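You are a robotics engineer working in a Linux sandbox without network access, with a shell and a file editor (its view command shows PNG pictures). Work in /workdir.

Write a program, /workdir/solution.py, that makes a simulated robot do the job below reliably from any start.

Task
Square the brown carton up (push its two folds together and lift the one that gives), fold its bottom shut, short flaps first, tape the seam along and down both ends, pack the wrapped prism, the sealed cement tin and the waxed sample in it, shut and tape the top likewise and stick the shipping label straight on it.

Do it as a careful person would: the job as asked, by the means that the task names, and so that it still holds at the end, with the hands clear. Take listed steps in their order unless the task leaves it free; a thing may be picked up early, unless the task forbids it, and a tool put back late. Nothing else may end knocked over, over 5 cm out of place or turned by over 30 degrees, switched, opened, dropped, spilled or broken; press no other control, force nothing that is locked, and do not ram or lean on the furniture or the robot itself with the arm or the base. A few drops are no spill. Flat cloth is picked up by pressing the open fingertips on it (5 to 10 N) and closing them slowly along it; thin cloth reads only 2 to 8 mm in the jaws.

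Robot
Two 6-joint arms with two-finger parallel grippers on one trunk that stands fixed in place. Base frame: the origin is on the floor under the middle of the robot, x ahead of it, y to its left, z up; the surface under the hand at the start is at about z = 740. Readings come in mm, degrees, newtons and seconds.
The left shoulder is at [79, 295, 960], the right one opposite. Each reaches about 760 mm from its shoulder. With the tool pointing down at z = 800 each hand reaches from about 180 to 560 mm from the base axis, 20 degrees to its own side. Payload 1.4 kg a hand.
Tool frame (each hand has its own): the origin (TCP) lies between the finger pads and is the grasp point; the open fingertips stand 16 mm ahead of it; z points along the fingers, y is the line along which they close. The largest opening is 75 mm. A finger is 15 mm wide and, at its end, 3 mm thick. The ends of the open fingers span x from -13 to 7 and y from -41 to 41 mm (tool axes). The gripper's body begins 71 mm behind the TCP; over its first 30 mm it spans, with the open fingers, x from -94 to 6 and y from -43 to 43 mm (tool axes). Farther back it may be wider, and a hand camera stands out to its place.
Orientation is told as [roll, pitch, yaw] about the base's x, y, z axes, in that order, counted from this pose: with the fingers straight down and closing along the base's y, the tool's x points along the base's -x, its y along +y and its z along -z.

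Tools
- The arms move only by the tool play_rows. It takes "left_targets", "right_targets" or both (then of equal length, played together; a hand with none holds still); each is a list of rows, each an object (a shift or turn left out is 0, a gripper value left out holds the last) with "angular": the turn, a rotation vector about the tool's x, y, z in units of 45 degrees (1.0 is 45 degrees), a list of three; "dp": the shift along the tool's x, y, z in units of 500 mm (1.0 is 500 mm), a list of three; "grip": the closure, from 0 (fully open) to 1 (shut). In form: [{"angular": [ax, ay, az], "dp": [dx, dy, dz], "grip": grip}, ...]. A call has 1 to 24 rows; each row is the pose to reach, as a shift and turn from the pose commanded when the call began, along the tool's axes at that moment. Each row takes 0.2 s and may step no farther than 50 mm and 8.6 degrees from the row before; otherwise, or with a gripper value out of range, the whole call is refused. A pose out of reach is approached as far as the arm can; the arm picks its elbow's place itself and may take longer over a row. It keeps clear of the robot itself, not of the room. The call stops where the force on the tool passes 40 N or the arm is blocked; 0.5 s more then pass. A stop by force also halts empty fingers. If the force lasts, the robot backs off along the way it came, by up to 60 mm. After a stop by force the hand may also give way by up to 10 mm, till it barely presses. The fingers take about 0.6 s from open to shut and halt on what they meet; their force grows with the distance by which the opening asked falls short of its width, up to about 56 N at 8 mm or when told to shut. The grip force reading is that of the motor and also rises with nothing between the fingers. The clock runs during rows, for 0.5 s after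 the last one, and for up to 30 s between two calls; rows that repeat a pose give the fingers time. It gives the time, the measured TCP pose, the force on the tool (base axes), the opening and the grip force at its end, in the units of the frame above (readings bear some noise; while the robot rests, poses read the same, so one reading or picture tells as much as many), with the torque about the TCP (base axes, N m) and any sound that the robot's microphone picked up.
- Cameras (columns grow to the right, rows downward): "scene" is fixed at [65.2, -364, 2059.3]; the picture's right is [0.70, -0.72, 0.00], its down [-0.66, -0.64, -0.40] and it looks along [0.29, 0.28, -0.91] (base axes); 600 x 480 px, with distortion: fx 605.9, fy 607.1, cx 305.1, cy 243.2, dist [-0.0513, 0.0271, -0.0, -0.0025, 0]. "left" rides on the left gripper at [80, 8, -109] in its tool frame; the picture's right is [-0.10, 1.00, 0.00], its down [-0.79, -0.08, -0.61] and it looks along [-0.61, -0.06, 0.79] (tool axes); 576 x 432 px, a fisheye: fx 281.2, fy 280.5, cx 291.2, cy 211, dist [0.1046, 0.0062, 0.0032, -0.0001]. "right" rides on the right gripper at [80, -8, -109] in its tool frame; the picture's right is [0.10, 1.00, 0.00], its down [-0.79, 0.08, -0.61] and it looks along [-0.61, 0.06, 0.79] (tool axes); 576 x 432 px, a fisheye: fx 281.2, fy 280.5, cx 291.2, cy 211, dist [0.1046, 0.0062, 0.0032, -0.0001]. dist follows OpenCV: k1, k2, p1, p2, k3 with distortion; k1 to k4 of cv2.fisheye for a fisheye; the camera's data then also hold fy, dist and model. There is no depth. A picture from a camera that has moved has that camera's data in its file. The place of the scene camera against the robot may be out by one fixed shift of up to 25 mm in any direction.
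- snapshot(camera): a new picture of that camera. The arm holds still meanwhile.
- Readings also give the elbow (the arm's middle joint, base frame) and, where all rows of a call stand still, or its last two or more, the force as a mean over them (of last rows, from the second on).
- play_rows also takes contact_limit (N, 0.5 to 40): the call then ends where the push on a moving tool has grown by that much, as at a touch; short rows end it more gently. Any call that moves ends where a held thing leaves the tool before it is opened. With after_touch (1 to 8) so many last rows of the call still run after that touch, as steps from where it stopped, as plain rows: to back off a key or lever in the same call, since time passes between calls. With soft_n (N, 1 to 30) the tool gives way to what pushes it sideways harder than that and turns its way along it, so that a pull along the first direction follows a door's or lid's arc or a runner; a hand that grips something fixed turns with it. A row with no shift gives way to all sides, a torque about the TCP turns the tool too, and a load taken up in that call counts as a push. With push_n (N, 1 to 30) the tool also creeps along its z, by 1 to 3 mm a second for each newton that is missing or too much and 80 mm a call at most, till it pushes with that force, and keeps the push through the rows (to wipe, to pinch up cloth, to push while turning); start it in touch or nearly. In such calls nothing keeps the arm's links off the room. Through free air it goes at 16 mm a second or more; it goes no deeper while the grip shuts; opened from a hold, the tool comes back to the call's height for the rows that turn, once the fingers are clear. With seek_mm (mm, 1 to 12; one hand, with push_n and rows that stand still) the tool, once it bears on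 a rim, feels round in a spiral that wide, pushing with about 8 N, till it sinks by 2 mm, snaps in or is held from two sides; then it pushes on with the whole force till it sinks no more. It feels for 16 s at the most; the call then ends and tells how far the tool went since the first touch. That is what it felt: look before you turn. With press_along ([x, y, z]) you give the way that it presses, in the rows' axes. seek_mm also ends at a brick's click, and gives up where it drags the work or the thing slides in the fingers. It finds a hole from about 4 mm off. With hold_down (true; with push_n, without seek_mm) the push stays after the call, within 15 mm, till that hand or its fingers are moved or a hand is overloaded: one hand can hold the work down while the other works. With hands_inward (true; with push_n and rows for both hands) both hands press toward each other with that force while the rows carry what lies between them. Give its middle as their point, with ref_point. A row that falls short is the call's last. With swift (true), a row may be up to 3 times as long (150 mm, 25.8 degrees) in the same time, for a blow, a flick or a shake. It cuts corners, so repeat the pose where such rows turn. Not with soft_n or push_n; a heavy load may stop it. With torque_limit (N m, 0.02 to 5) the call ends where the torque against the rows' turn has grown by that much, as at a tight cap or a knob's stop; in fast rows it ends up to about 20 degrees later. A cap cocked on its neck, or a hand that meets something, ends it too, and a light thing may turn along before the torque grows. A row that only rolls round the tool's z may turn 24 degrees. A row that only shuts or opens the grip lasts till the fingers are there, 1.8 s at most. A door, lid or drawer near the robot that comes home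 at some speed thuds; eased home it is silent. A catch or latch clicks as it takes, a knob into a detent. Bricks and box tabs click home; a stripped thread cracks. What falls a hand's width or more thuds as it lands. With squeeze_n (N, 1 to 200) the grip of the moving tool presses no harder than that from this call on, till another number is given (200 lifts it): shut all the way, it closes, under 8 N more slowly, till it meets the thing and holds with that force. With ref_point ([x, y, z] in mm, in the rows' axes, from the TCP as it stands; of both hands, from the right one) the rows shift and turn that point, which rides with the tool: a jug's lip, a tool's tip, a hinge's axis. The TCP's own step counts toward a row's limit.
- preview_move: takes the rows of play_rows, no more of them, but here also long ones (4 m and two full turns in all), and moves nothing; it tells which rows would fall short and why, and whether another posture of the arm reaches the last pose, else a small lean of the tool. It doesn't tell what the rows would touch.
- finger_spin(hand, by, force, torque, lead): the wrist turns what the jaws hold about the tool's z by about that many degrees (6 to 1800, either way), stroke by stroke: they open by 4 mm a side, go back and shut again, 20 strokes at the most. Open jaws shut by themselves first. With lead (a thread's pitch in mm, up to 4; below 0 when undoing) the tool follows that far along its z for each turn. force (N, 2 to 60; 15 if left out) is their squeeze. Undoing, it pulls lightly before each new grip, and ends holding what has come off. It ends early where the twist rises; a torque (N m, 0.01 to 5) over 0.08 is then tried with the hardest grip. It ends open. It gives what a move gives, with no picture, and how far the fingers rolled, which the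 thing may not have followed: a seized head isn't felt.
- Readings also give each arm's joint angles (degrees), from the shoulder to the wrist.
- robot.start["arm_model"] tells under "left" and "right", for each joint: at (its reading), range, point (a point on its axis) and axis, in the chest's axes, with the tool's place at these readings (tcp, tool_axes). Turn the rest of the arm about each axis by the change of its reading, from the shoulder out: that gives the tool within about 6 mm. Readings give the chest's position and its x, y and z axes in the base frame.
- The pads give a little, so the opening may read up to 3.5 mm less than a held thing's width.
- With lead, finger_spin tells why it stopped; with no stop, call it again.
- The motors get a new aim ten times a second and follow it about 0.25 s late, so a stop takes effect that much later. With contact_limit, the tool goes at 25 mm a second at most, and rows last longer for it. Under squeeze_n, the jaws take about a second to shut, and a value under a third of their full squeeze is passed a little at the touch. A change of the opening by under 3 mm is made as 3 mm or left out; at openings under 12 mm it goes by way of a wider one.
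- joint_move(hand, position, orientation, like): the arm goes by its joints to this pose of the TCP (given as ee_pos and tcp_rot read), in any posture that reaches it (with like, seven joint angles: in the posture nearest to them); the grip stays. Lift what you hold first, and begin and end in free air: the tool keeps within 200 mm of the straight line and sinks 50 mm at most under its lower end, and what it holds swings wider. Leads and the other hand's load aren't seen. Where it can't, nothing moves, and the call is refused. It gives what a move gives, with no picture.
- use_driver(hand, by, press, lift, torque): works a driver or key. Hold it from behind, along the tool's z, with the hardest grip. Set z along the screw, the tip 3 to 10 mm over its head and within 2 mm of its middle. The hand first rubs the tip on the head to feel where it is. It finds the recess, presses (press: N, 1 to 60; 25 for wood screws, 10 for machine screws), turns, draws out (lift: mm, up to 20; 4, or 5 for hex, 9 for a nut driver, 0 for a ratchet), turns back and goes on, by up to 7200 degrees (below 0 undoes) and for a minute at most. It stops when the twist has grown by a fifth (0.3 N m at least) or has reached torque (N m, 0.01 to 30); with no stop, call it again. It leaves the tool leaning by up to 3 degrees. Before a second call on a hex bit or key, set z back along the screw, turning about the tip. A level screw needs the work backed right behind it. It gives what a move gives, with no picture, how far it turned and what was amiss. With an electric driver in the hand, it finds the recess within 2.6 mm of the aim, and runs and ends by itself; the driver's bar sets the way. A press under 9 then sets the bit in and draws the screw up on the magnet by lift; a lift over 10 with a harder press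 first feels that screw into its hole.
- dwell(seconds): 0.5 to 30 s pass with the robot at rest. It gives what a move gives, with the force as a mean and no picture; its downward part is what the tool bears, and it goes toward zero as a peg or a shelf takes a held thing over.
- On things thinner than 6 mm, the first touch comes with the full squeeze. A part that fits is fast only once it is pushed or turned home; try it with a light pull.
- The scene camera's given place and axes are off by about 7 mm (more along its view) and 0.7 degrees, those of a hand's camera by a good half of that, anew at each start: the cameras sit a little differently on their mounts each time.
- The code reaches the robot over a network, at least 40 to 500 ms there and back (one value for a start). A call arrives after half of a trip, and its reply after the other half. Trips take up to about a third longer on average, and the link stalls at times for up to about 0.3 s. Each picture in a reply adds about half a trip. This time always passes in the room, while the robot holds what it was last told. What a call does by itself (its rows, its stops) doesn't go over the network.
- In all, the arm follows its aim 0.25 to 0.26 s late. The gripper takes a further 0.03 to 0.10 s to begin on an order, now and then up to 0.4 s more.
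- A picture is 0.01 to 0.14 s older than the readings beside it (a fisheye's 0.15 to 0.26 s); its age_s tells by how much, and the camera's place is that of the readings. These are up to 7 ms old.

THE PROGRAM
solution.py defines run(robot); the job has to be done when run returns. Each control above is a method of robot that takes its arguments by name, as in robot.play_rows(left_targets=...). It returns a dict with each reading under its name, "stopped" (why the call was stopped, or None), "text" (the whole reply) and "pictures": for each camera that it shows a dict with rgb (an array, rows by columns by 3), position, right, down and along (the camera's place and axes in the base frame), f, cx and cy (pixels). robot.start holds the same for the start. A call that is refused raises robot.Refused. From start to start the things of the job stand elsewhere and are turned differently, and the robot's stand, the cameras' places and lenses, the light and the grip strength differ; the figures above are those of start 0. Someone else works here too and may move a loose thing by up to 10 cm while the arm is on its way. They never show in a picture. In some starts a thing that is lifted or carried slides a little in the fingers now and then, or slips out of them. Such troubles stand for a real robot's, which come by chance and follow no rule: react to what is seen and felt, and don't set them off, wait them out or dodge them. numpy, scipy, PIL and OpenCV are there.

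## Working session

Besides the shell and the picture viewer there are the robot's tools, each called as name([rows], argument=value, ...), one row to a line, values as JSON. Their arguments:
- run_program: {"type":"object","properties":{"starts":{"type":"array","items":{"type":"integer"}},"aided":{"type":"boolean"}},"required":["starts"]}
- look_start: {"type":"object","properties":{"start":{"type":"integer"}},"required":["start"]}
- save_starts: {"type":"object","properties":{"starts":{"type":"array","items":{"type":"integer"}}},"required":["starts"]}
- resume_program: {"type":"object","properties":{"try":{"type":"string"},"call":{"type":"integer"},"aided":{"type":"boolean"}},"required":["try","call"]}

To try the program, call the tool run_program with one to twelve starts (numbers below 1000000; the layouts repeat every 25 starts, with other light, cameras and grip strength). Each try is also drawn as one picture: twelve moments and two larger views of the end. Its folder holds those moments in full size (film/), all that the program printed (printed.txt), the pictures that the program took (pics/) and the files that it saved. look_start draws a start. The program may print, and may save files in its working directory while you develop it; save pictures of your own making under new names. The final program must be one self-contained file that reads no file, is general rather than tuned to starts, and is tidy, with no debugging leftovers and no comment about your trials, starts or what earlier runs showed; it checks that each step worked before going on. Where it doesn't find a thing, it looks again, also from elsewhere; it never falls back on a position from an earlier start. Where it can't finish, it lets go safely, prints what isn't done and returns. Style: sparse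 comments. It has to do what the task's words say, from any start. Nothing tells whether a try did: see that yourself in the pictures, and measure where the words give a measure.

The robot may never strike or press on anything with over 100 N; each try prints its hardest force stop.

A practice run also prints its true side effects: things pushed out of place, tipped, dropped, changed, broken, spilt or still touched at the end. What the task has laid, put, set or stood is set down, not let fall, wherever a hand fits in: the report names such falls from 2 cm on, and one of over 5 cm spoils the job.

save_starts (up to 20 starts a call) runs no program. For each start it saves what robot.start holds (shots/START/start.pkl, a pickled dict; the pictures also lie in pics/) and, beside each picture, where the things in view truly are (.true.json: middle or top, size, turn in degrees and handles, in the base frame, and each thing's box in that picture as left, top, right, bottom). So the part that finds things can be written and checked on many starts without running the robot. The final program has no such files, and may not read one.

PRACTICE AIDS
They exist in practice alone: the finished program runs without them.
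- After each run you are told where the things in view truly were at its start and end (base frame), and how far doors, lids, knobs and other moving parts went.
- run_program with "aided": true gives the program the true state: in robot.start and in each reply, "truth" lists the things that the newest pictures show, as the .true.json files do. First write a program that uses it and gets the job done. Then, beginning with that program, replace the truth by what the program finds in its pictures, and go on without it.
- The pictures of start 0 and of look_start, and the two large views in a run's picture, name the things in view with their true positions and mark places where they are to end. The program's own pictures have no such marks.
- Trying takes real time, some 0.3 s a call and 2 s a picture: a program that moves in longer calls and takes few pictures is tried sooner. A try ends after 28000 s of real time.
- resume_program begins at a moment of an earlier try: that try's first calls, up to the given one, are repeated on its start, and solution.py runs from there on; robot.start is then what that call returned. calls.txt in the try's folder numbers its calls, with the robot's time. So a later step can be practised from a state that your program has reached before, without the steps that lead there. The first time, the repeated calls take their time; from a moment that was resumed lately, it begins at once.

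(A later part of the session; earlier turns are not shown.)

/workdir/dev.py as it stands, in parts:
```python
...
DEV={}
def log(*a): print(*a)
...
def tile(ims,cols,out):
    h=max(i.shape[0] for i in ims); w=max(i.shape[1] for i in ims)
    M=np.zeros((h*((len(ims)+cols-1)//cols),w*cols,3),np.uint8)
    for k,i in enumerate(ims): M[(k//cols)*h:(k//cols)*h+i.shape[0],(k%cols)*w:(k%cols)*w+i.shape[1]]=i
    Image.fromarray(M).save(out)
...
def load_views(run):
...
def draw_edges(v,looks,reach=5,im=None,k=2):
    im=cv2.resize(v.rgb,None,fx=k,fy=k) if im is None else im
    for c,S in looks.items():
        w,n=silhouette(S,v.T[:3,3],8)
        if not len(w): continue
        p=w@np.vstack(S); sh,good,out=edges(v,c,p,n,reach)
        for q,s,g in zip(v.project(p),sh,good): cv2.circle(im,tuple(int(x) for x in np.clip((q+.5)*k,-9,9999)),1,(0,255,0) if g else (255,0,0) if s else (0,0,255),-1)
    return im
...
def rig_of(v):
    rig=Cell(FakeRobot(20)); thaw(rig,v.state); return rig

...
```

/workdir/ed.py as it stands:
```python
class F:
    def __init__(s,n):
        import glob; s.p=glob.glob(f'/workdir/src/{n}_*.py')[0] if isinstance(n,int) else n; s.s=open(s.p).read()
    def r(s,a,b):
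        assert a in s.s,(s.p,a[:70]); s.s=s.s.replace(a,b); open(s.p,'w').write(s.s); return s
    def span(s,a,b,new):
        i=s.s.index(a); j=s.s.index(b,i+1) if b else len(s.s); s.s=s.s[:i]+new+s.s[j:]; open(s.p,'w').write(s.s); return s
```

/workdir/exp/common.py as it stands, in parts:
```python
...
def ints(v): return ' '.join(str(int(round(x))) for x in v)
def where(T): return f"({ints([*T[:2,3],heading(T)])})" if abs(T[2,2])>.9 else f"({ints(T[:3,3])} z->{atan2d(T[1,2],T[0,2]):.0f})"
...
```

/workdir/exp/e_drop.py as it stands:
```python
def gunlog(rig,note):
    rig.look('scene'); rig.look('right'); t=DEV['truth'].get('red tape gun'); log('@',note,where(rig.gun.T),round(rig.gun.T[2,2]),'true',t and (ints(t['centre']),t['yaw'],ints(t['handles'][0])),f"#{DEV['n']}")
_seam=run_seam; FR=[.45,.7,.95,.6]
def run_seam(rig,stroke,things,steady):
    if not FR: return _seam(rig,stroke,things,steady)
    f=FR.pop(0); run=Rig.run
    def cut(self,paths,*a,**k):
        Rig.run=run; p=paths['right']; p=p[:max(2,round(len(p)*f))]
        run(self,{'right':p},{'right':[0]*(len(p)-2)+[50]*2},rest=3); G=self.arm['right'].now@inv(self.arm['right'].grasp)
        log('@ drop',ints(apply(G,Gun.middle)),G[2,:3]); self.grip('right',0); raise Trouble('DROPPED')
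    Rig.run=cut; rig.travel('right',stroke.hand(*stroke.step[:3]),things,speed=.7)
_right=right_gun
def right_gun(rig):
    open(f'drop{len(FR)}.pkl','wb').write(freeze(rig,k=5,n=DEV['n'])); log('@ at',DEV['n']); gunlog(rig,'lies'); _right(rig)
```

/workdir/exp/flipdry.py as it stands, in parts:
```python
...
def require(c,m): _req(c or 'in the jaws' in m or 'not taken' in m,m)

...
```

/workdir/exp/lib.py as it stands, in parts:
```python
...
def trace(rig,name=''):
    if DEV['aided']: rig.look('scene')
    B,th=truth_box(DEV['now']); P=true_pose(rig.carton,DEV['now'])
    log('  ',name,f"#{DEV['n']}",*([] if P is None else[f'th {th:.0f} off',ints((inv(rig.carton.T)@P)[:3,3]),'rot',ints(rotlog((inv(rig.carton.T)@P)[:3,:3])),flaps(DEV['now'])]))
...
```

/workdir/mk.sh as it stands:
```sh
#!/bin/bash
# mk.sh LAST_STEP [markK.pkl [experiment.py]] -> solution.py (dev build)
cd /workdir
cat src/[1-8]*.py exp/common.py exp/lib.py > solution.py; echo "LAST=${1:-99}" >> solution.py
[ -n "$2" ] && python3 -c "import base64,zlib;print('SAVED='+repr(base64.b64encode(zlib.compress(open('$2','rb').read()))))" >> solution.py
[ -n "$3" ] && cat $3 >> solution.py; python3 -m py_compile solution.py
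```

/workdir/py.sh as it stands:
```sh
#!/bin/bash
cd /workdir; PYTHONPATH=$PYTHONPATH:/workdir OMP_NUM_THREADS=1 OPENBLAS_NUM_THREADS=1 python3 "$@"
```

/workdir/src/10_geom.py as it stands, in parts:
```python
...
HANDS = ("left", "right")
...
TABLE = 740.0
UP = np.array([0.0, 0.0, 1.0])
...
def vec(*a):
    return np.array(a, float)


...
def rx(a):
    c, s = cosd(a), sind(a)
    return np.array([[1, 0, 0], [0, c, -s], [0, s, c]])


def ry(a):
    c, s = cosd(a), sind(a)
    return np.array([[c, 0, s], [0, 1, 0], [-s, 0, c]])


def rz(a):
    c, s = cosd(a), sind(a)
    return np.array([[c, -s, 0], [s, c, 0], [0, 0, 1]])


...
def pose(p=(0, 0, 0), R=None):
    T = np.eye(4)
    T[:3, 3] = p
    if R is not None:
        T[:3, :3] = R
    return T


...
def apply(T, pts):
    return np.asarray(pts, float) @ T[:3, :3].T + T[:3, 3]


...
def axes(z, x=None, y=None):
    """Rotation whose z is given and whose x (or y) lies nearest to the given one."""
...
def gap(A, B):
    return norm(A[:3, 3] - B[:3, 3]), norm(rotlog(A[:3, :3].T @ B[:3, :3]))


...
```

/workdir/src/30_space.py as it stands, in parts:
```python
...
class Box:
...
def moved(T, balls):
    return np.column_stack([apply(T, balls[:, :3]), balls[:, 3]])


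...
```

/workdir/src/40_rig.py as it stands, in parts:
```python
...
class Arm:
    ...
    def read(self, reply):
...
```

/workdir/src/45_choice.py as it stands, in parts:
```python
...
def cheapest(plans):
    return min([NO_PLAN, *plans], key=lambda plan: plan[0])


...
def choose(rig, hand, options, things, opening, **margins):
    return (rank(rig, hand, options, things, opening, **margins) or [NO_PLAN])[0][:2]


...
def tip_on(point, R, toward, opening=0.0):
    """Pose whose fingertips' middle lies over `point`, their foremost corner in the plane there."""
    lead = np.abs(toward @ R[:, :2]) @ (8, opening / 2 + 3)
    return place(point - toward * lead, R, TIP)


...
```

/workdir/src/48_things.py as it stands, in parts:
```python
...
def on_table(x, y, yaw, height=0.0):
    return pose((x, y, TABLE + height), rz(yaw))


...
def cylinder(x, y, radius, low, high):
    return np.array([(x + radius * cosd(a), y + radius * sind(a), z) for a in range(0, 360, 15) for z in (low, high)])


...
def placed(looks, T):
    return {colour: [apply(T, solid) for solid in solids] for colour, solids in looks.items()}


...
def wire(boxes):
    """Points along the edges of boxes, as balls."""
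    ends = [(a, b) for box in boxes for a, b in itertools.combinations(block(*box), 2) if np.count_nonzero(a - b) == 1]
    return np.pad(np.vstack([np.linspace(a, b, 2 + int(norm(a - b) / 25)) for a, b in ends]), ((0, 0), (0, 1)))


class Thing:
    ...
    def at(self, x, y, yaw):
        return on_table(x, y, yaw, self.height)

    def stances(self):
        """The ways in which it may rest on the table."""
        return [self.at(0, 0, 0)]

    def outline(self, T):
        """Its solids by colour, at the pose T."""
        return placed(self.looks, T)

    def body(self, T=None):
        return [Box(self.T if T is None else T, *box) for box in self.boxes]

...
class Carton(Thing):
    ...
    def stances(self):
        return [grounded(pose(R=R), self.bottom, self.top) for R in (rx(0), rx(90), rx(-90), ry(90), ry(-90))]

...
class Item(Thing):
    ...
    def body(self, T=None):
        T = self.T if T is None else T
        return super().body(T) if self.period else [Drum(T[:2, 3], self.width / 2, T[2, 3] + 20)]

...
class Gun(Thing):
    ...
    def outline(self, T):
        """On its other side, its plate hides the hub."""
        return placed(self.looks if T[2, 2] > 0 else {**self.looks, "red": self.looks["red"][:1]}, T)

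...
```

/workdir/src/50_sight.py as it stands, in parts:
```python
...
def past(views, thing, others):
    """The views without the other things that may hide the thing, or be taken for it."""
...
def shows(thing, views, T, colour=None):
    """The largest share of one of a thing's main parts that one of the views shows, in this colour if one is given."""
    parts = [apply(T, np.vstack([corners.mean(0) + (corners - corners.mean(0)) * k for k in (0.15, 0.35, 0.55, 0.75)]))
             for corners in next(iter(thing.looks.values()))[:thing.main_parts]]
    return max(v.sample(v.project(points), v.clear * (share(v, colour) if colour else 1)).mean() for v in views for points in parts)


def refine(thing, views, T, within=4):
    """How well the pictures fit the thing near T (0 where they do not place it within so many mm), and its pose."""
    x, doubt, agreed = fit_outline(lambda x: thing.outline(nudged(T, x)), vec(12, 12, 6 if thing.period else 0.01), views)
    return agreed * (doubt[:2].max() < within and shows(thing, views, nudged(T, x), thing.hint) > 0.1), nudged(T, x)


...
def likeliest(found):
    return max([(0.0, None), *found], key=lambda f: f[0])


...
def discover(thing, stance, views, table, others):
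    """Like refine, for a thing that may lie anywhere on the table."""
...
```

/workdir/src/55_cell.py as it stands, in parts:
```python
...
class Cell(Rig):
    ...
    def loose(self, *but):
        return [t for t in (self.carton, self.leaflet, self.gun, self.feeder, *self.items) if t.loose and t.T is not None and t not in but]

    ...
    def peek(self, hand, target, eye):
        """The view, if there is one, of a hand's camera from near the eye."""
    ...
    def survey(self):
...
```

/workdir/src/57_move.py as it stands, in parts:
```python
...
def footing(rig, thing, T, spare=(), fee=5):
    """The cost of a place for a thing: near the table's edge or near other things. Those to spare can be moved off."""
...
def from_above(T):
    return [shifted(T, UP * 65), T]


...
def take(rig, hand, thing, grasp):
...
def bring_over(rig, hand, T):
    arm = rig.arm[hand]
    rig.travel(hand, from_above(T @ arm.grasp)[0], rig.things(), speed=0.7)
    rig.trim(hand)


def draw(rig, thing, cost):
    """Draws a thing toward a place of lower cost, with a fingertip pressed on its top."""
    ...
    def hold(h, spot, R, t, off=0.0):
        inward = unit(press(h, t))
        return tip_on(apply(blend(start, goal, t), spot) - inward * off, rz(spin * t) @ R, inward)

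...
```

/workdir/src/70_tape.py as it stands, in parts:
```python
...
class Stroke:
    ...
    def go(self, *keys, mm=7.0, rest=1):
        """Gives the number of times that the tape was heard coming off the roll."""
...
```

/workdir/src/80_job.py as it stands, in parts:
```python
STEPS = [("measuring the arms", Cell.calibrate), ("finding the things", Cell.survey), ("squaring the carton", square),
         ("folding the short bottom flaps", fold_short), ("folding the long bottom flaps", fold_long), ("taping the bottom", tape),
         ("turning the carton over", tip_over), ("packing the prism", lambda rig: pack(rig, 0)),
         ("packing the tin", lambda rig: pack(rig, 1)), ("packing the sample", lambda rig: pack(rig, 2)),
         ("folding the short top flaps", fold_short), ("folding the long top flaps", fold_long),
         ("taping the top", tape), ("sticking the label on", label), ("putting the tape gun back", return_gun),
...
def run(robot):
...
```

```bash
cd /workdir && cat > /tmp/e.py <<'E'
from ed import F
F(48).r('''        return [self.at(0, 0, 0), self.at(0, 0, 0) @ pose(-UP * 2, rx(180))]
''','''        return [on_table(0, 0, 0, height) @ pose(R=ry(-pitch) @ rx(roll))
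                for height, pitch, roll in ((self.height, 0, 0), (27, 0, 180), (31, 21, -90), (18, 7, 90))]
''')
F(48).r('''        """On its other side, its plate hides the hub."""
        return placed(self.looks if T[2, 2] > 0 else''','''        """The hub counts only where it is on top."""
        return placed(self.looks if T[2, 2] > 0.5 else''')
F(55).r('''it may have fallen on its other side; that takes''','''it may have fallen on its edge or its other side; that takes''')
F(55).r("if gun.T[2, 2] < 0 or max(","if gun.T[2, 2] < 0.5 or max(")
F(70).r('''def turning_over(rig):
    """Raises the gun's handle, letting it swivel in a light grip, rolls the gun over, and lays it down roller first."""
    gun, things, dice, side = rig.gun, rig.things(rig.gun), rig.dice(), round(rig.gun.T[2, 2])
    places = [gun.at(*dice.normal((*gun.home[:2, 3], 10), (90, 90, 40))) for _ in range(600)]
    places = [(footing(rig, gun, T) + np.dot(gap(T, gun.home), (0.03, 0.06)), T) for T in places]
''','''def gun_places(rig):
    """Free places round the gun's own, with their costs."""
    gun, dice = rig.gun, rig.dice()
    places = [gun.at(*dice.normal((*gun.home[:2, 3], 10), (90, 90, 40))) for _ in range(600)]
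    places = [(footing(rig, gun, T, lifted=True) + np.dot(gap(T, gun.home), (0.03, 0.06)), T) for T in places]
    return [(cost, T) for cost, T in places if cost < math.inf]


def laying_flat(rig):
    """Carries the gun that stands on edge to a free place and lets it down on its plate there."""
    gun, things, places, top = rig.gun, rig.things(rig.gun), gun_places(rig), np.sign(rig.gun.T[2, 1])
    lean = pose(R=rx(35 * top))
    lean[2, 3] = -gun.height - moved(lean, wire(gun.boxes))[:, 2].min()

    def plan(hand, tilt, side):
        grasp = pose((25, -4 * top, 0), rz(top * tilt) @ axes((0, -top, 0), x=(side, 0, 0)))
        up = choose(rig, hand, [(abs(tilt) / 8, from_above(gun.T @ grasp), grasp)], things + gun.body()[1:], 48, least=4)[0]
        options = [(cost, [*from_above(P), P @ pose((0, 0, -60))], T) for cost, T in places if up < math.inf for P in [T @ lean @ grasp]]
        down, goal = choose(rig, hand, options, things, 60)
        return up + down, (hand, grasp, goal)

    def move():
        hand, grasp, goal = way
        log("lay flat", hand, grasp[:3, 2], where(gun.T), "to", where(goal), round(cost))  # dev
        take(rig, hand, gun, grasp)
        rig.go(hand, from_above(rig.arm[hand].goal)[0], mm=12)
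        bring_over(rig, hand, goal @ lean)
        rig.go(hand, goal @ lean @ grasp, mm=9, rest=2)
        trace(rig, "leant")  # dev
        rig.arm[hand].hold(None)
        gun.T, gun.loose = goal, True
        rig.run({hand: [goal @ lean @ grasp @ pose((0, 0, -max(0, back))) for back in range(-30, 61, 6)]},
                {hand: [min(60, 36 + 5 * k) for k in range(16)]})
        trace(rig, "laid")  # dev
        rig.survey()

    cost, way = cheapest(itertools.starmap(plan, itertools.product(HANDS, (-20, 0, 20, 40), (1, -1))))
    return way and move


def turning_over(rig):
    """Raises the gun's handle, letting it swivel in a light grip, rolls the gun over, and lays it down roller first."""
    gun, things, places, side = rig.gun, rig.things(rig.gun), gun_places(rig), round(rig.gun.T[2, 2])
''')
F(70).r("for cost, T in places if cost + up[0] < math.inf for tilt","for cost, T in places if up[0] < math.inf for tilt")
F(70).r('''    """If the gun has fallen on its other side, brings it to where it can be turned over, and does so."""''','''    """If the gun has fallen on its edge, lays it flat; if on its other side, brings it to where it can be turned over, and does so."""''')
F(70).r('''        if gun.T[2, 2] > 0:
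            return
        move = turning_over(rig)
        if move:
            move()
        else:
''','''        if gun.T[2, 2] > 0.5:
            return
        move = turning_over(rig) if gun.T[2, 2] < -0.5 else laying_flat(rig)
        if move:
            move()
        else:
            require(gun.T[2, 2] < -0.5, "the tape gun stands on edge out of reach")
''')
F(57).r("def footing(rig, thing, T, spare=(), fee=5):","def footing(rig, thing, T, spare=(), fee=5, lifted=False):")
F(57).r("for t in (0.25, 0.5, 0.75) if thing not in rig.items]","for t in (0.25, 0.5, 0.75) if not lifted and thing not in rig.items]")
E
PYTHONPATH=. python3 /tmp/e.py; cat > exp/edgesee.py <<'E'
exec(open('/workdir/dev.py').read())
V=load_views('155_start146'); print(len(V),[k for k in V[0].__dict__ if k not in('clear',)])
rig=rig_of(V[-1]); g=rig.gun
P=on_table(546,-413,67,31)@pose(R=ry(-21)@rx(-90))
ims=[];k=0
for i,v in enumerate(V):
    t=v.truth.get('red tape gun')
    if not t or t['centre'][2]<785 or t['centre'][2]>795 or shows(g,[v],P)<.35: continue
    k+=1
    if k>16: break
    w=past([v],g,rig.loose(g)); t0=time.time()
    print(i,v.camera,ints(v.T[:3,3]),'ref',round(refine(g,w,P)[0],2),[(round(s,2),T is not None and where(T)) for S in g.stances() for s,T in[discover(g,S,w,rig.table,rig.loose(g))]],round(time.time()-t0,1))
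    if len(ims)<6 and (v.camera!='scene' or not ims): ims.append(draw_edges(v,g.outline(P),k=1))
tile(ims,3,'/workdir/v/a.png')
E
./py.sh exp/edgesee.py
```

```text
101 ['told', 'T', 'f', 'c', 'k', 'fisheye', 'h', 'w', 'shares', 'camera', 'joints', 'openings', 'tints', 'n', 'truth', 'step', 'state', 'file']
14 right 304 -475 1124 ref 0.75 [(np.float64(0.53), '(559 -394 58)'), (np.float64(0.49), '(554 -404 59)'), (np.float64(0.78), '(549 -412 771 z->157)'), (np.float64(0.75), '(562 -402 758 z->-29)')] 2.9
15 scene 257 -297 1739 ref 0.82 [(np.float64(0.36), '(548 -413 57)'), (np.float64(0.44), '(545 -410 67)'), (np.float64(0.82), '(545 -410 771 z->157)'), (np.float64(0.65), '(549 -408 758 z->-21)')] 3.9
16 right 454 -286 1123 ref 0.84 [(np.float64(0.41), '(549 -414 55)'), (np.float64(0.42), '(557 -396 -121)'), (np.float64(0.84), '(548 -412 771 z->157)'), (np.float64(0.56), '(552 -408 758 z->-22)')] 4.0
18 right 454 -286 1123 ref 0.85 [(np.float64(0.35), '(552 -413 47)'), (np.float64(0.42), '(556 -395 -121)'), (np.float64(0.85), '(547 -412 771 z->157)'), (np.float64(0.56), '(551 -407 758 z->-21)')] 4.5
20 right 499 -506 888 ref 0.0 [(0.0, False), (0.0, False), (0.0, False), (0.0, False)] 3.3
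24 right 453 -286 1127 ref 0.81 [(np.float64(0.39), '(550 -411 56)'), (np.float64(0.43), '(557 -393 -120)'), (np.float64(0.81), '(548 -409 771 z->157)'), (np.float64(0.54), '(552 -405 758 z->-21)')] 4.1
26 right 369 -201 1127 ref 0.88 [(np.float64(0.66), '(545 -413 46)'), (np.float64(0.62), '(559 -398 -130)'), (np.float64(0.88), '(546 -410 771 z->157)'), (np.float64(0.68), '(555 -414 758 z->-35)')] 3.8
28 right 463 -321 1126 ref 0.78 [(np.float64(0.35), '(552 -410 58)'), (np.float64(0.57), '(559 -401 -124)'), (np.float64(0.78), '(550 -406 771 z->158)'), (np.float64(0.62), '(554 -403 758 z->-20)')] 3.2
30 right 463 -321 1126 ref 0.78 [(np.float64(0.54), '(551 -390 -146)'), (np.float64(0.57), '(559 -401 -123)'), (np.float64(0.78), '(550 -407 771 z->158)'), (np.float64(0.58), '(554 -403 758 z->-20)')] 3.6
32 right 588 -341 940 ref 0.68 [(np.float64(0.44), '(552 -412 56)'), (np.float64(0.36), '(558 -406 -112)'), (np.float64(0.71), '(549 -412 771 z->157)'), (np.float64(0.43), '(553 -403 758 z->-23)')] 2.2
36 right 331 -486 1124 ref 0.72 [(np.float64(0.56), '(549 -411 60)'), (np.float64(0.61), '(568 -381 63)'), (np.float64(0.72), '(549 -411 771 z->157)'), (np.float64(0.75), '(562 -401 758 z->-29)')] 3.0
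37 scene 257 -297 1739 ref 0.82 [(np.float64(0.36), '(548 -413 57)'), (np.float64(0.43), '(545 -409 67)'), (np.float64(0.82), '(545 -410 771 z->157)'), (np.float64(0.65), '(549 -408 758 z->-21)')] 4.1
38 right 480 -282 1124 ref 0.72 [(np.float64(0.3), '(550 -416 46)'), (np.float64(0.42), '(556 -408 -125)'), (np.float64(0.72), '(547 -412 771 z->157)'), (np.float64(0.53), '(551 -407 758 z->-22)')] 4.5
40 right 480 -282 1124 ref 0.72 [(np.float64(0.31), '(551 -415 47)'), (np.float64(0.4), '(559 -407 -128)'), (np.float64(0.72), '(548 -411 771 z->157)'), (np.float64(0.43), '(558 -406 758 z->144)')] 4.8
42 right 548 -401 968 ref 0.69 [(np.float64(0.32), '(563 -395 -126)'), (np.float64(0.3), '(543 -405 66)'), (np.float64(0.67), '(550 -409 771 z->157)'), (np.float64(0.56), '(548 -403 758 z->-26)')] 3.5
49 scene 257 -297 1739 ref 0.82 [(0.0, False), (0.0, False), (0.0, False), (0.0, False)] 1.5
```

View /workdir/v/a.png

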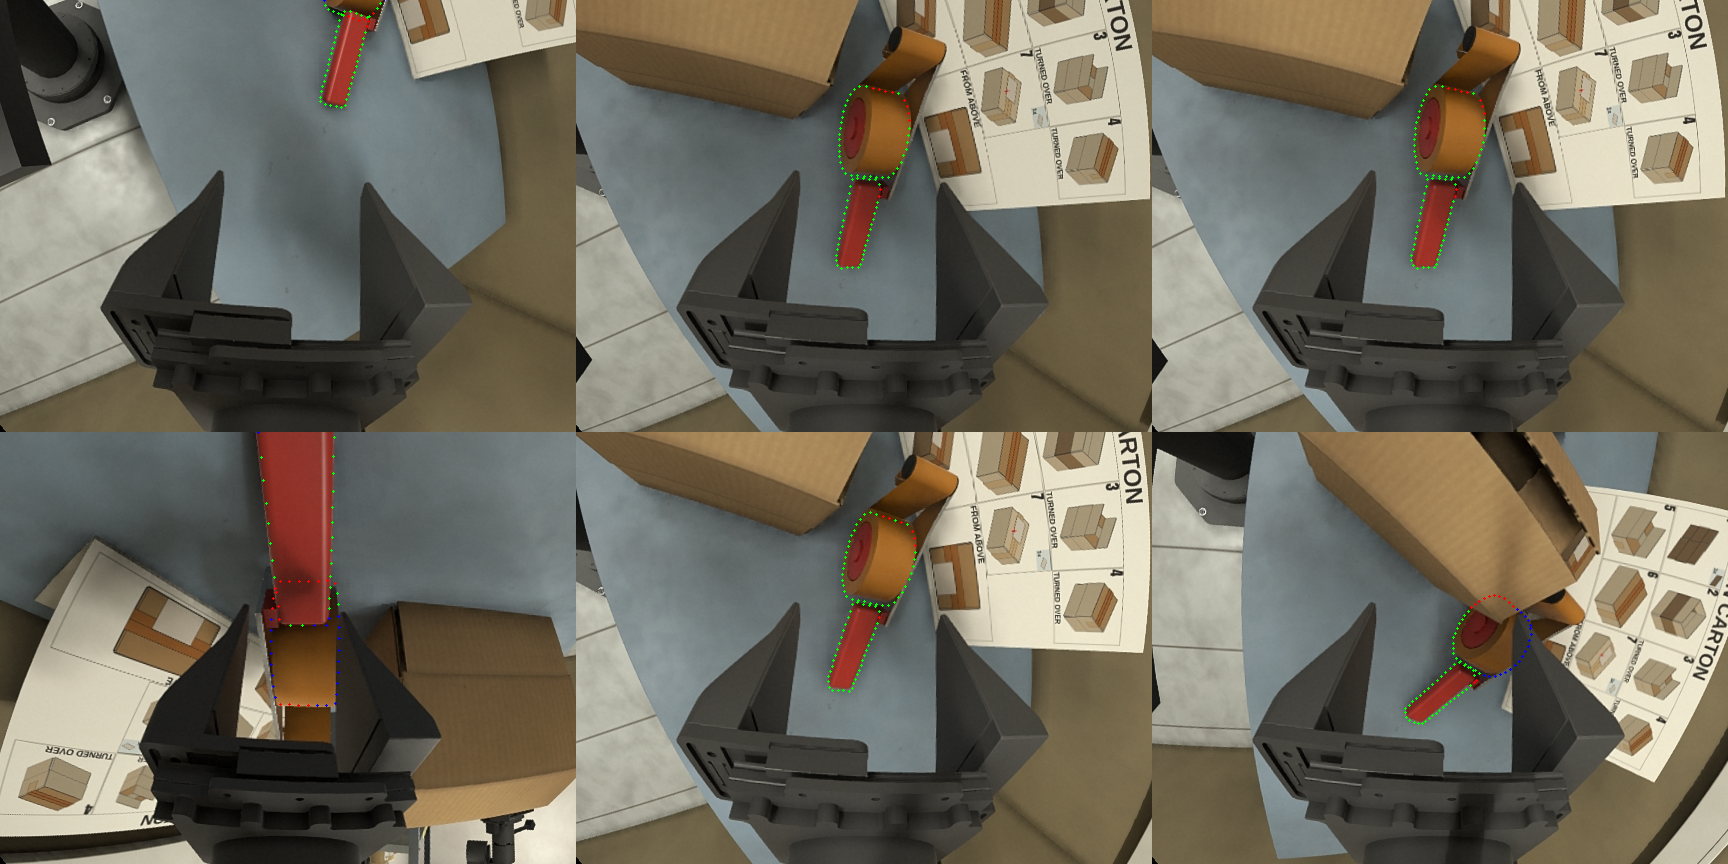

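```bash
cd /workdir && cat > /tmp/e.py <<'E'
from ed import F
F(48).r('''        return [on_table(0, 0, 0, height) @ pose(R=ry(-pitch) @ rx(roll))
                for height, pitch, roll in ((self.height, 0, 0), (27, 0, 180), (31, 21, -90), (18, 7, 90))]
''','''        fallen = ((27, 0, 180), (31, 21, -90), (18, 7, 90)) if self.handled else ()
        return super().stances() + [on_table(0, 0, 0, height) @ pose(R=ry(-pitch) @ rx(roll)) for height, pitch, roll in fallen]
''')
F(55).r('''            views = self.peek(HANDS[int(y < 0)], (x, y, z), vec(x - 150, y, TABLE + 380)) or views
            gun.T = likeliest([(0.45, gun.T)] + [discover(gun, S, views, self.table, self.loose(gun)) for S in gun.stances()])[1]
''','''            closer = self.peek(HANDS[int(y < 0)], (x, y, z), vec(x - 150, y, TABLE + 380)) or views
            found = [discover(gun, S, closer, self.table, self.loose(gun)) for S in gun.stances()]
            gun.T = likeliest([(0.45, gun.T)] + [(score + refine(gun, views[:1], T)[0] / 2, T) for score, T in found if score > 0.45])[1]
''')
E
PYTHONPATH=. python3 /tmp/e.py; sed -i 's/FR=\[.45,.7,.95,.6\]/FR=[.7,.95,.6,.3]/' exp/e_drop.py; cat >> exp/e_drop.py <<'E'
_tape=tape
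def tape(rig):
    if not DEV.get('sv'): DEV['sv']=1; rig.gun.handled=True; rig.survey()
    _tape(rig)
STEPS[5]=(STEPS[5][0],tape)
E
grep -n "def run" -A42 src/40_rig.py | head -60; cat exp/flipdry.py; ./mk.sh 5 runs/155_start146/drop3.pkl exp/e_drop.py
```

```text
203:    def run(self, paths, opening=None, push=None, rest=1):
204-        """Plays poses (or joint angles) for one or both hands, leading them so that they push with the given wrenches."""
205-        count = max(len(p) for p in paths.values()) + rest
206-
207-        def padded(items):
208-            return list(items) + [items[-1]] * (count - len(items))
209-
210-        plans, grips = {}, {}
211-        for h, path in paths.items():
212-            arm = self.arm[h]
213-            joints = [np.clip(p if np.ndim(p) == 1 else arm.solve(p)[0], JOINT_LOW, JOINT_HIGH) for p in path]
214-            dev_reach(arm, path)  # dev
215-            force = (push or {}).get(h, np.zeros(3))
216-            plans[h] = self.commands(arm, padded(joints), padded(force if isinstance(force, list) else [force]), arm.lean)
217-            value = (opening or {}).get(h)
218-            grips[h] = padded(value if isinstance(value, list) else [value])
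219-        steps, last = [], {h: self.arm[h].command for h in paths}
220-        for k in range(count):
221-            gaps = [gap(fk(h, last[h]), fk(h, plans[h][k][0])) for h in paths]
222-            n = max(1, math.ceil(max(max(d / 46, a / 7.9) for d, a in gaps)))
223-            for i in range(1, n + 1):
224-                steps.append({h: (last[h] + (plans[h][k][0] - last[h]) * i / n, *plans[h][k][1:], grips[h][k])
225-                              for h in paths})
226-            last = {h: plans[h][k][0] for h in paths}
227-        size = math.ceil(len(steps) / math.ceil(len(steps) / 24))
228-        size = DEV.get("chunk") or size  # dev
229-        while steps:
230-            stopped, done = self.play(steps[:size])
231-            if DEV.get("chunk"): DEV["trace"](self)  # dev
232-            if stopped and ("left the tool" not in stopped or any(self.arm[h].held for h in paths)):
233-                raise Trouble(stopped)
234-            steps = steps[done:]
235-
236-    def play(self, steps):
237-        args = {}
238-        for h in steps[0]:
239-            origin, rows = inv(fk(h, self.arm[h].command)), []
240-            for step in steps:
241-                D = origin @ fk(h, step[h][0])
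242-                rows.append({"dp": (D[:3, 3] / 500).tolist(), "angular": (rotlog(D[:3, :3]) / 45).tolist()})
243-                if step[h][3] is not None:
244-                    rows[-1]["grip"] = float(np.clip(1 - step[h][3] / 75, 0, 1))
245-            args[h + "_targets"] = rows
"""dry.py [-v] layout|mark.pkl ... : the whole job on ideal kinematics, no physics"""
import sys; exec(open('/workdir/dev.py').read())
V='-v' in sys.argv; OUT=[]
def log(*a):
    if V and not str(a[0]).startswith(('   gun','   took','   open','   follow')): print(*a)
    if a[0]=='position': DEV['pos']=f'{a[2]}{a[4]}'
    if a[0] in('shift','gun','drawn'): OUT.append(a[0][0].upper())
SEED=int(os.environ.get('SEED',0)); noise=np.random.default_rng(1+SEED)
def play(self,steps):
    for h in steps[0]:
        a=self.arm[h]; a.command,a.aim,a.lean=steps[-1][h][:3]; a.q=a.aim.copy()
        if steps[-1][h][3] is not None: a.opening=steps[-1][h][3]
        if a.held and a.grasp is not None: a.opening=a.held.width
    DEV['rows']=DEV.get('rows',0)+len(steps)+3
    return None,len(steps)
def dev_reach(arm,path):
    sp=min([arm.solve(p)[1] for p in path if np.ndim(p)==2]+[0])
    if sp<-1: OUT.append(f'!{sys._getframe(2).f_code.co_name}/{sys._getframe(3).f_code.co_name}{sp:.0f}')
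def review(s):
    s.park(); s.carton.T=nudged(s.carton.T,noise.normal(0,(3,3,1))); s.guesses=[]
    if s.carton.T[2,2]>.9 and abs(wrap(heading(s.carton.T)+80))>90: s.carton.T=s.carton.T@pose(R=rz(180))
    return []
Cell.peek=lambda *a:[]; Stroke.check_hold=lambda s:0; Rig.play=play; Rig.look=Cell.watch=Cell.find=Rig.call=Rig.resync=lambda *a,**k:None; Cell.review=review; Cell.sight=lambda s,h,t:t.T
upstanding=lambda r:r.review() or []; taped=labelled=lambda *a:True; confirm_taken=lambda *a:0
def _in(s,i,v): i.loose,i.packed=False,True; s.carton.weight+=i.weight
Cell.look_inside=_in
exec(open('/workdir/exp/drypatch.py').read())
def meddle(s,t):
    """the other person"""
    if not SEED or noise.random()>.12: return
    for _ in range(50):
        T=turned(shifted(t.T,rz(noise.uniform(0,360))@(noise.uniform(25,100),0,0)),rz(noise.normal(0,3)),t.T[:3,3])
        if all(t.distance(blend(t.T,T,u),o)>min(2,t.distance(t.T,o)-.1) for o in s.loose(t) for u in(.3,.6,1)) and s.inland(apply(T,t.middle))>40:
            t.T=T; raise Trouble('moved '+t.name.split()[-1]+where(T))
def _sight(s,h,t): meddle(s,t); return t.T
def _watch(s,*h):
    if noise.random()<.3: meddle(s,noise.choice([t for t in s.loose(s.leaflet,s.feeder) if t is not s.carton or os.environ.get('BOX')] or [s.gun]))
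Cell.sight=_sight; Cell.watch=_watch
_req=require
def require(c,m): _req(c or 'in the jaws' in m or 'not taken' in m,m)

Gun.fills=lambda s,o:True
Cell.survey=lambda s:s.park()
_l=log
def log(*a):
    if a[0]=='turn over': OUT.append(' '.join(map(str,a[1:5]+a[7:])))
    else: _l(*a)
r=np.random.default_rng(int(sys.argv[1]))
for run in('151_start146','151_start142','141_start120','134_start54','138_start113','136_start108')*2:
    rig=Cell(FakeRobot(20)); thaw(rig,open(f'runs/{run}/mark{r.choice([5,12])}.pkl','rb').read()); OUT.clear(); t0=time.time(); g=rig.gun
    for h,a in rig.arm.items(): a.q=a.aim=a.command=a.solve(rig.parks[h])[0]
    while 1:
        m=apply(g.home,g.middle)+np.r_[r.normal((-40,70),55),-2]; T=place(m,rz(r.uniform(-180,180))@rx(180),g.middle)
        if all(g.distance(T,o)>0 for o in rig.loose(g)) and rig.inland(m)>40: break
    g.T=T; w=where(T)
    for again in range(3):
        try:
            let_go(rig); right_gun(rig); return_gun(rig); OUT.append('ok'); break
        except Trouble as e: OUT.append(f'[{e}]'); rig.setbacks+=1
    print(run[-3:],w,*OUT,round(time.time()-t0),flush=True)
```

resume_program(try="155_start146", call=378, aided=true)

```text
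start 146: the program ran to its end; ended at 1221 s after 247 calls; force stops 0; side effects: none; picture: runs/156_start146/film.png
truly, at the start (base frame, mm): brown carton middle [467.0, -141.0, 742.0], turned -103.0 degrees; wrapped prism middle [320.0, 113.0, 760.0], turned 85.0 degrees; brown carton inside top [424.0, -132.0, 818.0], turned -103.0 degrees; sealed cement tin middle [401.0, 42.0, 760.0], turned -87.0 degrees; waxed sample middle [513.0, 201.0, 760.0], turned 108.0 degrees; shipping label middle [539.0, 83.0, 815.0], turned -87.0 degrees; brown carton front bottom flap middle [380.0, -122.0, 742.0], turned to 0.0 degrees (shut 90.0, open 0.0); brown carton left bottom flap middle [392.0, -88.0, 748.0], turned to 0.0 degrees (shut 90.0, open 0.0); brown carton back bottom flap middle [347.0, -268.0, 751.0], turned to 0.0 degrees (shut 90.0, open 0.0); brown carton left wall middle [475.0, -107.0, 748.0], turned to 2.0 degrees (shut 90.0, open 0.0); brown carton back wall middle [434.0, -288.0, 751.0], turned to 178.0 degrees (shut 90.0, open 0.0); label feeder middle [565.0, 84.0, 777.0], turned -87.0 degrees; brown carton left top flap middle [558.0, -126.0, 748.0], turned to 0.0 degrees (shut 90.0, open 0.0); brown carton front top flap middle [554.0, -161.0, 742.0], turned to 0.0 degrees (shut 90.0, open 0.0); brown carton back top flap middle [521.0, -307.0, 751.0], turned to 0.0 degrees (shut 90.0, open 0.0)
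truly, at the end (base frame, mm): brown carton middle [426.0, -195.0, 866.0], turned -30.0 degrees; wrapped prism middle [350.0, 331.0, 760.0], turned 75.0 degrees; brown carton inside top [465.0, -129.0, 911.0], turned -30.0 degrees; sealed cement tin middle [433.0, 274.0, 760.0], turned -83.0 degrees; waxed sample middle [513.0, 201.0, 760.0], turned 108.0 degrees; shipping label middle [539.0, 83.0, 815.0], turned -87.0 degrees; brown carton front bottom flap middle [441.0, -169.0, 940.0], turned to 53.1 degrees (shut 90.0, open 0.0)
truly, parts that move: brown carton front bottom flap turns from 90 (shut) to 0 (open) degrees: 0 at the start, 0 to 90.3 on the way, 53.1 at the end; brown carton left bottom flap turns from 90 (shut) to 0 (open) degrees: 0 at the start, 0 to 90 on the way, 87.6 at the end; brown carton back bottom flap turns from 90 (shut) to 0 (open) degrees: 0 at the start, 0 to 90.3 on the way, 53.1 at the end; brown carton left wall turns from 90 (shut) to 0 (open) degrees: 2 at the start, 2 to 89.4 on the way, 89.3 at the end; brown carton back wall turns from 90 (shut) to 0 (open) degrees: 178 at the start, 90.6 to 178 on the way, 90.7 at the end; brown carton left top flap turns from 90 (shut) to 0 (open) degrees: 0 at the start, 0 to 1.1 on the way, 1.1 at the end; brown carton front top flap turns from 90 (shut) to 0 (open) degrees: 0 at the start, 0 to 1.8 on the way, 1.5 at the end; brown carton back top flap turns from 90 (shut) to 0 (open) degrees: 0 at the start, 0 to 2.1 on the way, 1 at the end
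setback: DROPPED
setback: DROPPED
setback: the tape gun stands on edge out of reach
setback: the tape gun stands on edge out of reach
setback: the tape gun stands on edge out of reach
setback: the tape gun stands on edge out of reach
setback: the tape gun stands on edge out of reach
setback: the tape gun stands on edge out of reach
setback: the tape gun stands on edge out of reach
```

```bash
cd /workdir; grep -v "follow\|   pin\|saw \|own " runs/156_start146/log.txt | cut -c1-170 | head -90
```

```text
== 5 taping the bottom #518 t0 cpu0 th 90 - - - -/- - - -
   desync right True 128
   gun closer (548 -409 771 z->157) 0
@ at 526
@ lies (548 -409 771 z->157) 0 true ('584 -325 789', 67.0, '547 -411 772') #528
lay flat right [0.3 0.9 0. ] (548 -409 771 z->157) to (364 -568 -33) 8
   took tape gun 34.0
   leant #541 th 89 off 1 1 0 rot 0 0 0 - - 53 -/0 - 1 -
   laid #543
   gun closer (369 -562 -41) 1
position taping_cost (463 -127 -30) here 29
gun (369 -562 -41) 999 to (393 -574 48) 3
   took tape gun 21.8
   took tape gun 21.8
   desync left True 27
thud @ drop 558 -350 1045 [-0.9 -0.4  0.1]
TROUBLE 587 DROPPED ['tape', 'tape', 'run_seam', 'travel']
@ at 596
@ lies (718 -497 104) 1 true None #598
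position taping_cost (465 -129 -30) here 23
gun (718 -497 104) 999 to False 999
@ at 598
@ lies (718 -497 104) 1 true None #600
drawn tape gun (718 -497 104) (644 -507 125)
drawn tape gun (644 -507 125) (544 -520 142)
   took tape gun 21.8
   took tape gun 21.8
gun (394 -574 15) 999 to (393 -574 48) 4
   took tape gun 21.8
   took tape gun 21.8
thud @ drop 652 -258 1032 [-1. -0. -0.]
TROUBLE 681 DROPPED ['tape', 'tape', 'run_seam', 'travel']
   gun closer (715 -601 771 z->-175) 0
@ at 692
@ lies (715 -601 771 z->-175) 0 true ('703 -507 789', 94.0, '710 -600 772') #694
TROUBLE 694 the tape gun stands on edge out of reach ['tape', 'tape', 'right_gun', 'right_gun']
   gun closer (711 -601 771 z->-175) 0
@ at 703
@ lies (711 -601 771 z->-175) 0 true ('703 -507 789', 94.0, '710 -600 772') #705
TROUBLE 705 the tape gun stands on edge out of reach ['tape', 'tape', 'right_gun', 'right_gun']
   gun closer (712 -601 771 z->-175) 0
@ at 714
@ lies (712 -601 771 z->-175) 0 true ('703 -507 789', 94.0, '710 -600 772') #716
TROUBLE 716 the tape gun stands on edge out of reach ['tape', 'tape', 'right_gun', 'right_gun']
   gun closer (714 -601 771 z->-175) 0
@ at 726
@ lies (714 -601 771 z->-175) 0 true ('703 -507 789', 94.0, '710 -600 772') #728
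TROUBLE 728 the tape gun stands on edge out of reach ['tape', 'tape', 'right_gun', 'right_gun']
   gun closer (712 -601 771 z->-175) 0
@ at 737
@ lies (712 -601 771 z->-175) 0 true ('703 -507 789', 94.0, '710 -600 772') #739
TROUBLE 739 the tape gun stands on edge out of reach ['tape', 'tape', 'right_gun', 'right_gun']
   gun closer (712 -601 771 z->-175) 0
@ at 748
@ lies (712 -601 771 z->-175) 0 true ('703 -507 789', 94.0, '710 -600 772') #750
TROUBLE 750 the tape gun stands on edge out of reach ['tape', 'tape', 'right_gun', 'right_gun']
   gun closer (712 -601 771 z->-175) 0
@ at 759
@ lies (712 -601 771 z->-175) 0 true ('703 -507 789', 94.0, '710 -600 772') #761
TROUBLE 761 the tape gun stands on edge out of reach ['tape', 'tape', 'right_gun', 'right_gun']
FAILED taping the bottom
```

```bash
cd /workdir && grep -n "crown" src/*.py; ls runs/156_start146
```

```text
src/48_things.py:123:    name, hint, period, main_parts, crown, tapings = "carton", "card", 180, 8, vec(0, 0, LID), 0
src/48_things.py:145:    height, tries, crown = 20, 0, vec(0, 0, 20)
src/48_things.py:181:    crown, home = vec(128, 26, 25), None
src/55_cell.py:147:        hub, (x, y, z) = apply(gun.T, cylinder(*gun.crown[:2], 25, 24, 25)), apply(gun.T, gun.middle)
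src/57_move.py:161:    crown = apply(thing.T, thing.crown * (1, 1, thing.T[2, 2]))
src/57_move.py:162:    tips = [tip_on(crown - unit(pull) * 6, leaning(dice, -UP, 45), -UP) for _ in range(600)]
calls.txt
drop2.pkl
drop3.pkl
drop4.pkl
film
film.png
log.txt
mark5.pkl
pics
printed.txt
solution.py
views.z
```

```bash
cd /workdir && cat > /tmp/e.py <<'E'
from ed import F
F(48).r('''    def body(self, T=None):
        return [Box(self.T if T is None else T, *box) for box in self.boxes]

    def distance''','''    def summit(self):
        """Where a fingertip can press on it."""
        return apply(self.T, self.crown)

    def body(self, T=None):
        return [Box(self.T if T is None else T, *box) for box in self.boxes]

    def distance''')
F(48).r('''    crown, home = vec(128, 26, 25), None
''','''    hub, home = vec(128, 26, 0), None

    def on_edge(self):
        return abs(self.T[2, 2]) < 0.5

    def summit(self):
        return apply(self.T, self.hub) + UP * (55 if self.on_edge() else 25)
''')
F(55).r("cylinder(*gun.crown[:2], 25, 24, 25)","cylinder(*gun.hub[:2], 25, 24, 25)")
F(57).r('''    crown = apply(thing.T, thing.crown * (1, 1, thing.T[2, 2]))
    tips = [tip_on(crown - unit''','''    tips = [tip_on(thing.summit() - unit''')
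F(70).r('''        move = turning_over(rig) if gun.T[2, 2] < -0.5 else laying_flat(rig)
        if move:
            move()
        else:
            require(gun.T[2, 2] < -0.5, "the tape gun stands on edge out of reach")
''','''        move = laying_flat(rig) if gun.on_edge() else turning_over(rig)
        if move:
            move()
        elif gun.on_edge():
            draw(rig, gun, lambda T: gap(T, gun.home)[0] / 5)
            rig.survey()
        else:
''')
F(70).r('''    """If the gun has fallen on its edge, lays it flat; if on its other side, brings it to where it can be turned over, and does so."""''','''    """If the gun has fallen on its edge or its other side, brings it to where it can be laid right, and does so."""''')
E
PYTHONPATH=. python3 /tmp/e.py; sed -i 's/FR=\[.7,.95,.6,.3\]/FR=[.55,.3,.85]/' exp/e_drop.py; ./mk.sh 5 runs/156_start146/drop2.pkl exp/e_drop.py; grep "@ at" runs/156_start146/log.txt | tail -1
```

```text
@ at 759
```

resume_program(try="156_start146", call=759, aided=true)

```text
refused: call: 1 to 625 in that try
```

```bash
cd /workdir; grep -v "follow\|   pin\|saw \|own \|   gun -\?[0-9]" runs/157_start146/log.txt | cut -c1-170 | head -90
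```

```text
grep: runs/157_start146/log.txt: No such file or directory
```

resume_program(try="156_start146", call=619, aided=true)

```text
start 146: the program ran to its end; ended at 1961 s after 404 calls; force stops 0; side effects: none; picture: runs/157_start146/film.png
truly, at the start (base frame, mm): brown carton middle [467.0, -141.0, 742.0], turned -103.0 degrees; wrapped prism middle [320.0, 113.0, 760.0], turned 85.0 degrees; brown carton inside top [424.0, -132.0, 818.0], turned -103.0 degrees; sealed cement tin middle [401.0, 42.0, 760.0], turned -87.0 degrees; waxed sample middle [513.0, 201.0, 760.0], turned 108.0 degrees; shipping label middle [539.0, 83.0, 815.0], turned -87.0 degrees; brown carton front bottom flap middle [380.0, -122.0, 742.0], turned to 0.0 degrees (shut 90.0, open 0.0); brown carton left bottom flap middle [392.0, -88.0, 748.0], turned to 0.0 degrees (shut 90.0, open 0.0); brown carton back bottom flap middle [347.0, -268.0, 751.0], turned to 0.0 degrees (shut 90.0, open 0.0); brown carton left wall middle [475.0, -107.0, 748.0], turned to 2.0 degrees (shut 90.0, open 0.0); brown carton back wall middle [434.0, -288.0, 751.0], turned to 178.0 degrees (shut 90.0, open 0.0); label feeder middle [565.0, 84.0, 777.0], turned -87.0 degrees; brown carton left top flap middle [558.0, -126.0, 748.0], turned to 0.0 degrees (shut 90.0, open 0.0); brown carton front top flap middle [554.0, -161.0, 742.0], turned to 0.0 degrees (shut 90.0, open 0.0); brown carton back top flap middle [521.0, -307.0, 751.0], turned to 0.0 degrees (shut 90.0, open 0.0)
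truly, at the end (base frame, mm): brown carton middle [436.0, -202.0, 866.0], turned -29.0 degrees; wrapped prism middle [350.0, 331.0, 760.0], turned 75.0 degrees; brown carton inside top [474.0, -136.0, 911.0], turned -29.0 degrees; sealed cement tin middle [433.0, 274.0, 760.0], turned -83.0 degrees; waxed sample middle [513.0, 201.0, 760.0], turned 108.0 degrees; shipping label middle [539.0, 83.0, 815.0], turned -87.0 degrees; red tape gun middle [438.0, -501.0, 769.0], turned 48.0 degrees
truly, parts that move: brown carton front bottom flap turns from 90 (shut) to 0 (open) degrees: 0 at the start, 0 to 90.3 on the way, 90.3 at the end; brown carton left bottom flap turns from 90 (shut) to 0 (open) degrees: 0 at the start, 0 to 90 on the way, 90 at the end; brown carton back bottom flap turns from 90 (shut) to 0 (open) degrees: 0 at the start, 0 to 90.3 on the way, 90.3 at the end; brown carton left wall turns from 90 (shut) to 0 (open) degrees: 2 at the start, 2 to 89.8 on the way, 89.7 at the end; brown carton back wall turns from 90 (shut) to 0 (open) degrees: 178 at the start, 90.3 to 178 on the way, 90.3 at the end; brown carton left top flap turns from 90 (shut) to 0 (open) degrees: 0 at the start, 0 to 1.1 on the way, 1 at the end; brown carton front top flap turns from 90 (shut) to 0 (open) degrees: 0 at the start, 0 to 1.8 on the way, 0.5 at the end; brown carton back top flap turns from 90 (shut) to 0 (open) degrees: 0 at the start, 0 to 2.1 on the way, 0.7 at the end
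setback: DROPPED
setback: DROPPED
setback: DROPPED
```

```bash
cd /workdir; grep -v "follow\|   pin\|saw \|own \|   gun -\?[0-9]" runs/157_start146/log.txt | cut -c1-170 | head -90
```

```text
== 5 taping the bottom #759 t0 cpu1 th 90 - - - -/- - - -
   gun closer (711 -601 771 z->-175) 0
@ at 765
@ lies (711 -601 771 z->-175) 0 true ('703 -507 789', 94.0, '710 -600 772') #767
drawn tape gun (711 -601 771 z->-175) (593 -586 81)
   gun closer (598 -587 81) -1
   took tape gun 22.6
turn over right -1 35 15 (397 -519 -2) to (422 -601 41) 3
   took tape gun 21.8
   reared 21.8 17.8 #806 th 89 off 0 1 0 rot 0 0 0 88 88 53 53/-1 - 2 -
   rolled #811 th 89 off 0 1 0 rot 0 0 0 88 88 53 53/-1 - 2 -
   sunk #814
position taping_cost (465 -130 -30) here 27
   took tape gun 21.8
@ drop 529 -378 1010 [-0.5 -0.8  0.4]
TROUBLE 848 DROPPED ['tape', 'tape', 'run_seam', 'travel']
   gun closer (514 -455 771 z->150) 0
@ at 859
@ lies (514 -455 771 z->150) 0 true ('560 -375 789', 59.0, '512 -456 772') #861
lay flat right [0.3 0.9 0. ] (514 -455 771 z->150) to (377 -537 -28) 6
   took tape gun 33.7
   leant #873 th 90 off 1 0 0 rot 0 0 0 88 - 53 -/1 - 1 -
   laid #875 th 90 off 1 0 0 rot 0 0 0 88 - 53 -/1 - 1 -
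position taping_cost (468 -132 -30) here 27
gun (360 -536 -34) 999 to (393 -574 48) 3
   took tape gun 21.8
   took tape gun 21.8
@ drop 584 -443 998 [-0.1 -0.8  0.6]
TROUBLE 913 DROPPED ['tape', 'tape', 'run_seam', 'travel']
   gun closer (455 -663 758 z->139) 0
@ at 924
@ lies (455 -663 758 z->139) 0 true ('488 -588 789', 59.0, '440 -668 772') #926
drawn tape gun (455 -663 758 z->139) (442 -669 771 z->152)
   gun closer (444 -669 771 z->150) 0
drawn tape gun (444 -669 771 z->150) (367 -548 771 z->149)
   gun closer (369 -552 771 z->150) 0
lay flat right [0.3 0.9 0. ] (369 -552 771 z->150) to (385 -531 -22) 7
   took tape gun 33.7
   leant #970 th 90 off 0 1 0 rot 0 0 0 88 88 53 -/- - 2 -
   laid #972 th 90 off 0 1 0 rot 0 0 0 88 - 53 -/- - 2 -
position taping_cost (466 -133 -31) here 25
gun (386 -517 -10) 999 to (393 -574 48) 3
   took tape gun 21.8
   took tape gun 21.8
thud @ drop 615 -357 1096 [-1.   0.2 -0.1]
TROUBLE 1011 DROPPED ['tape', 'tape', 'run_seam', 'travel']
   gun closer (760 -551 167) -1
@ at 1022
@ lies (760 -551 167) -1 true ('673 -513 767', 168.0, '761 -550 761') #1024
drawn tape gun (760 -551 167) (628 -554 167)
drawn tape gun (628 -554 167) (510 -521 -176)
   took tape gun 21.8
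turn over right 1 0 35 (458 -401 -89) to (391 -588 17) 1
   took tape gun 21.8
   reared 21.8 18.2 #1068 th 90 off 0 0 0 rot 0 0 0 88 88 53 53/1 - 1 -
   rolled #1073 th 90 off 0 0 0 rot 0 0 0 88 - 53 -/1 - 1 -
   sunk #1076
position taping_cost (468 -133 -30) here 25
gun (402 -587 15) 999 to (393 -574 48) 5
   took tape gun 21.8
   took tape gun 21.8
   hold [ 1.3  0.8  0.1 -0.6] 0.86
   on #1126 th 90 off 4 -1 0 rot 0 0 0 90 90 90 90/- 1 2 -
   hold [ 0.5  0.3  0.1 -0.4] 0.86
   hold [ 0.3  0.1  0.  -0.1] 0.86
   held #1137 th 90 off 4 -1 0 rot 0 0 0 90 90 90 90/- 1 2 -
   cut 3 #1147 th 90 off 4 1 0 rot 0 0 1 90 90 90 90/- 1 0 -
   tape 33333333333333333333333333333333333333333
   end -1 [('-272 -3 190', np.float64(-0.66))]
   tape 3333333333333333333333333333333333333333333
== 6 turning the carton over #1163 t1961 cpu111 th 90 - - - -/- - - -
```

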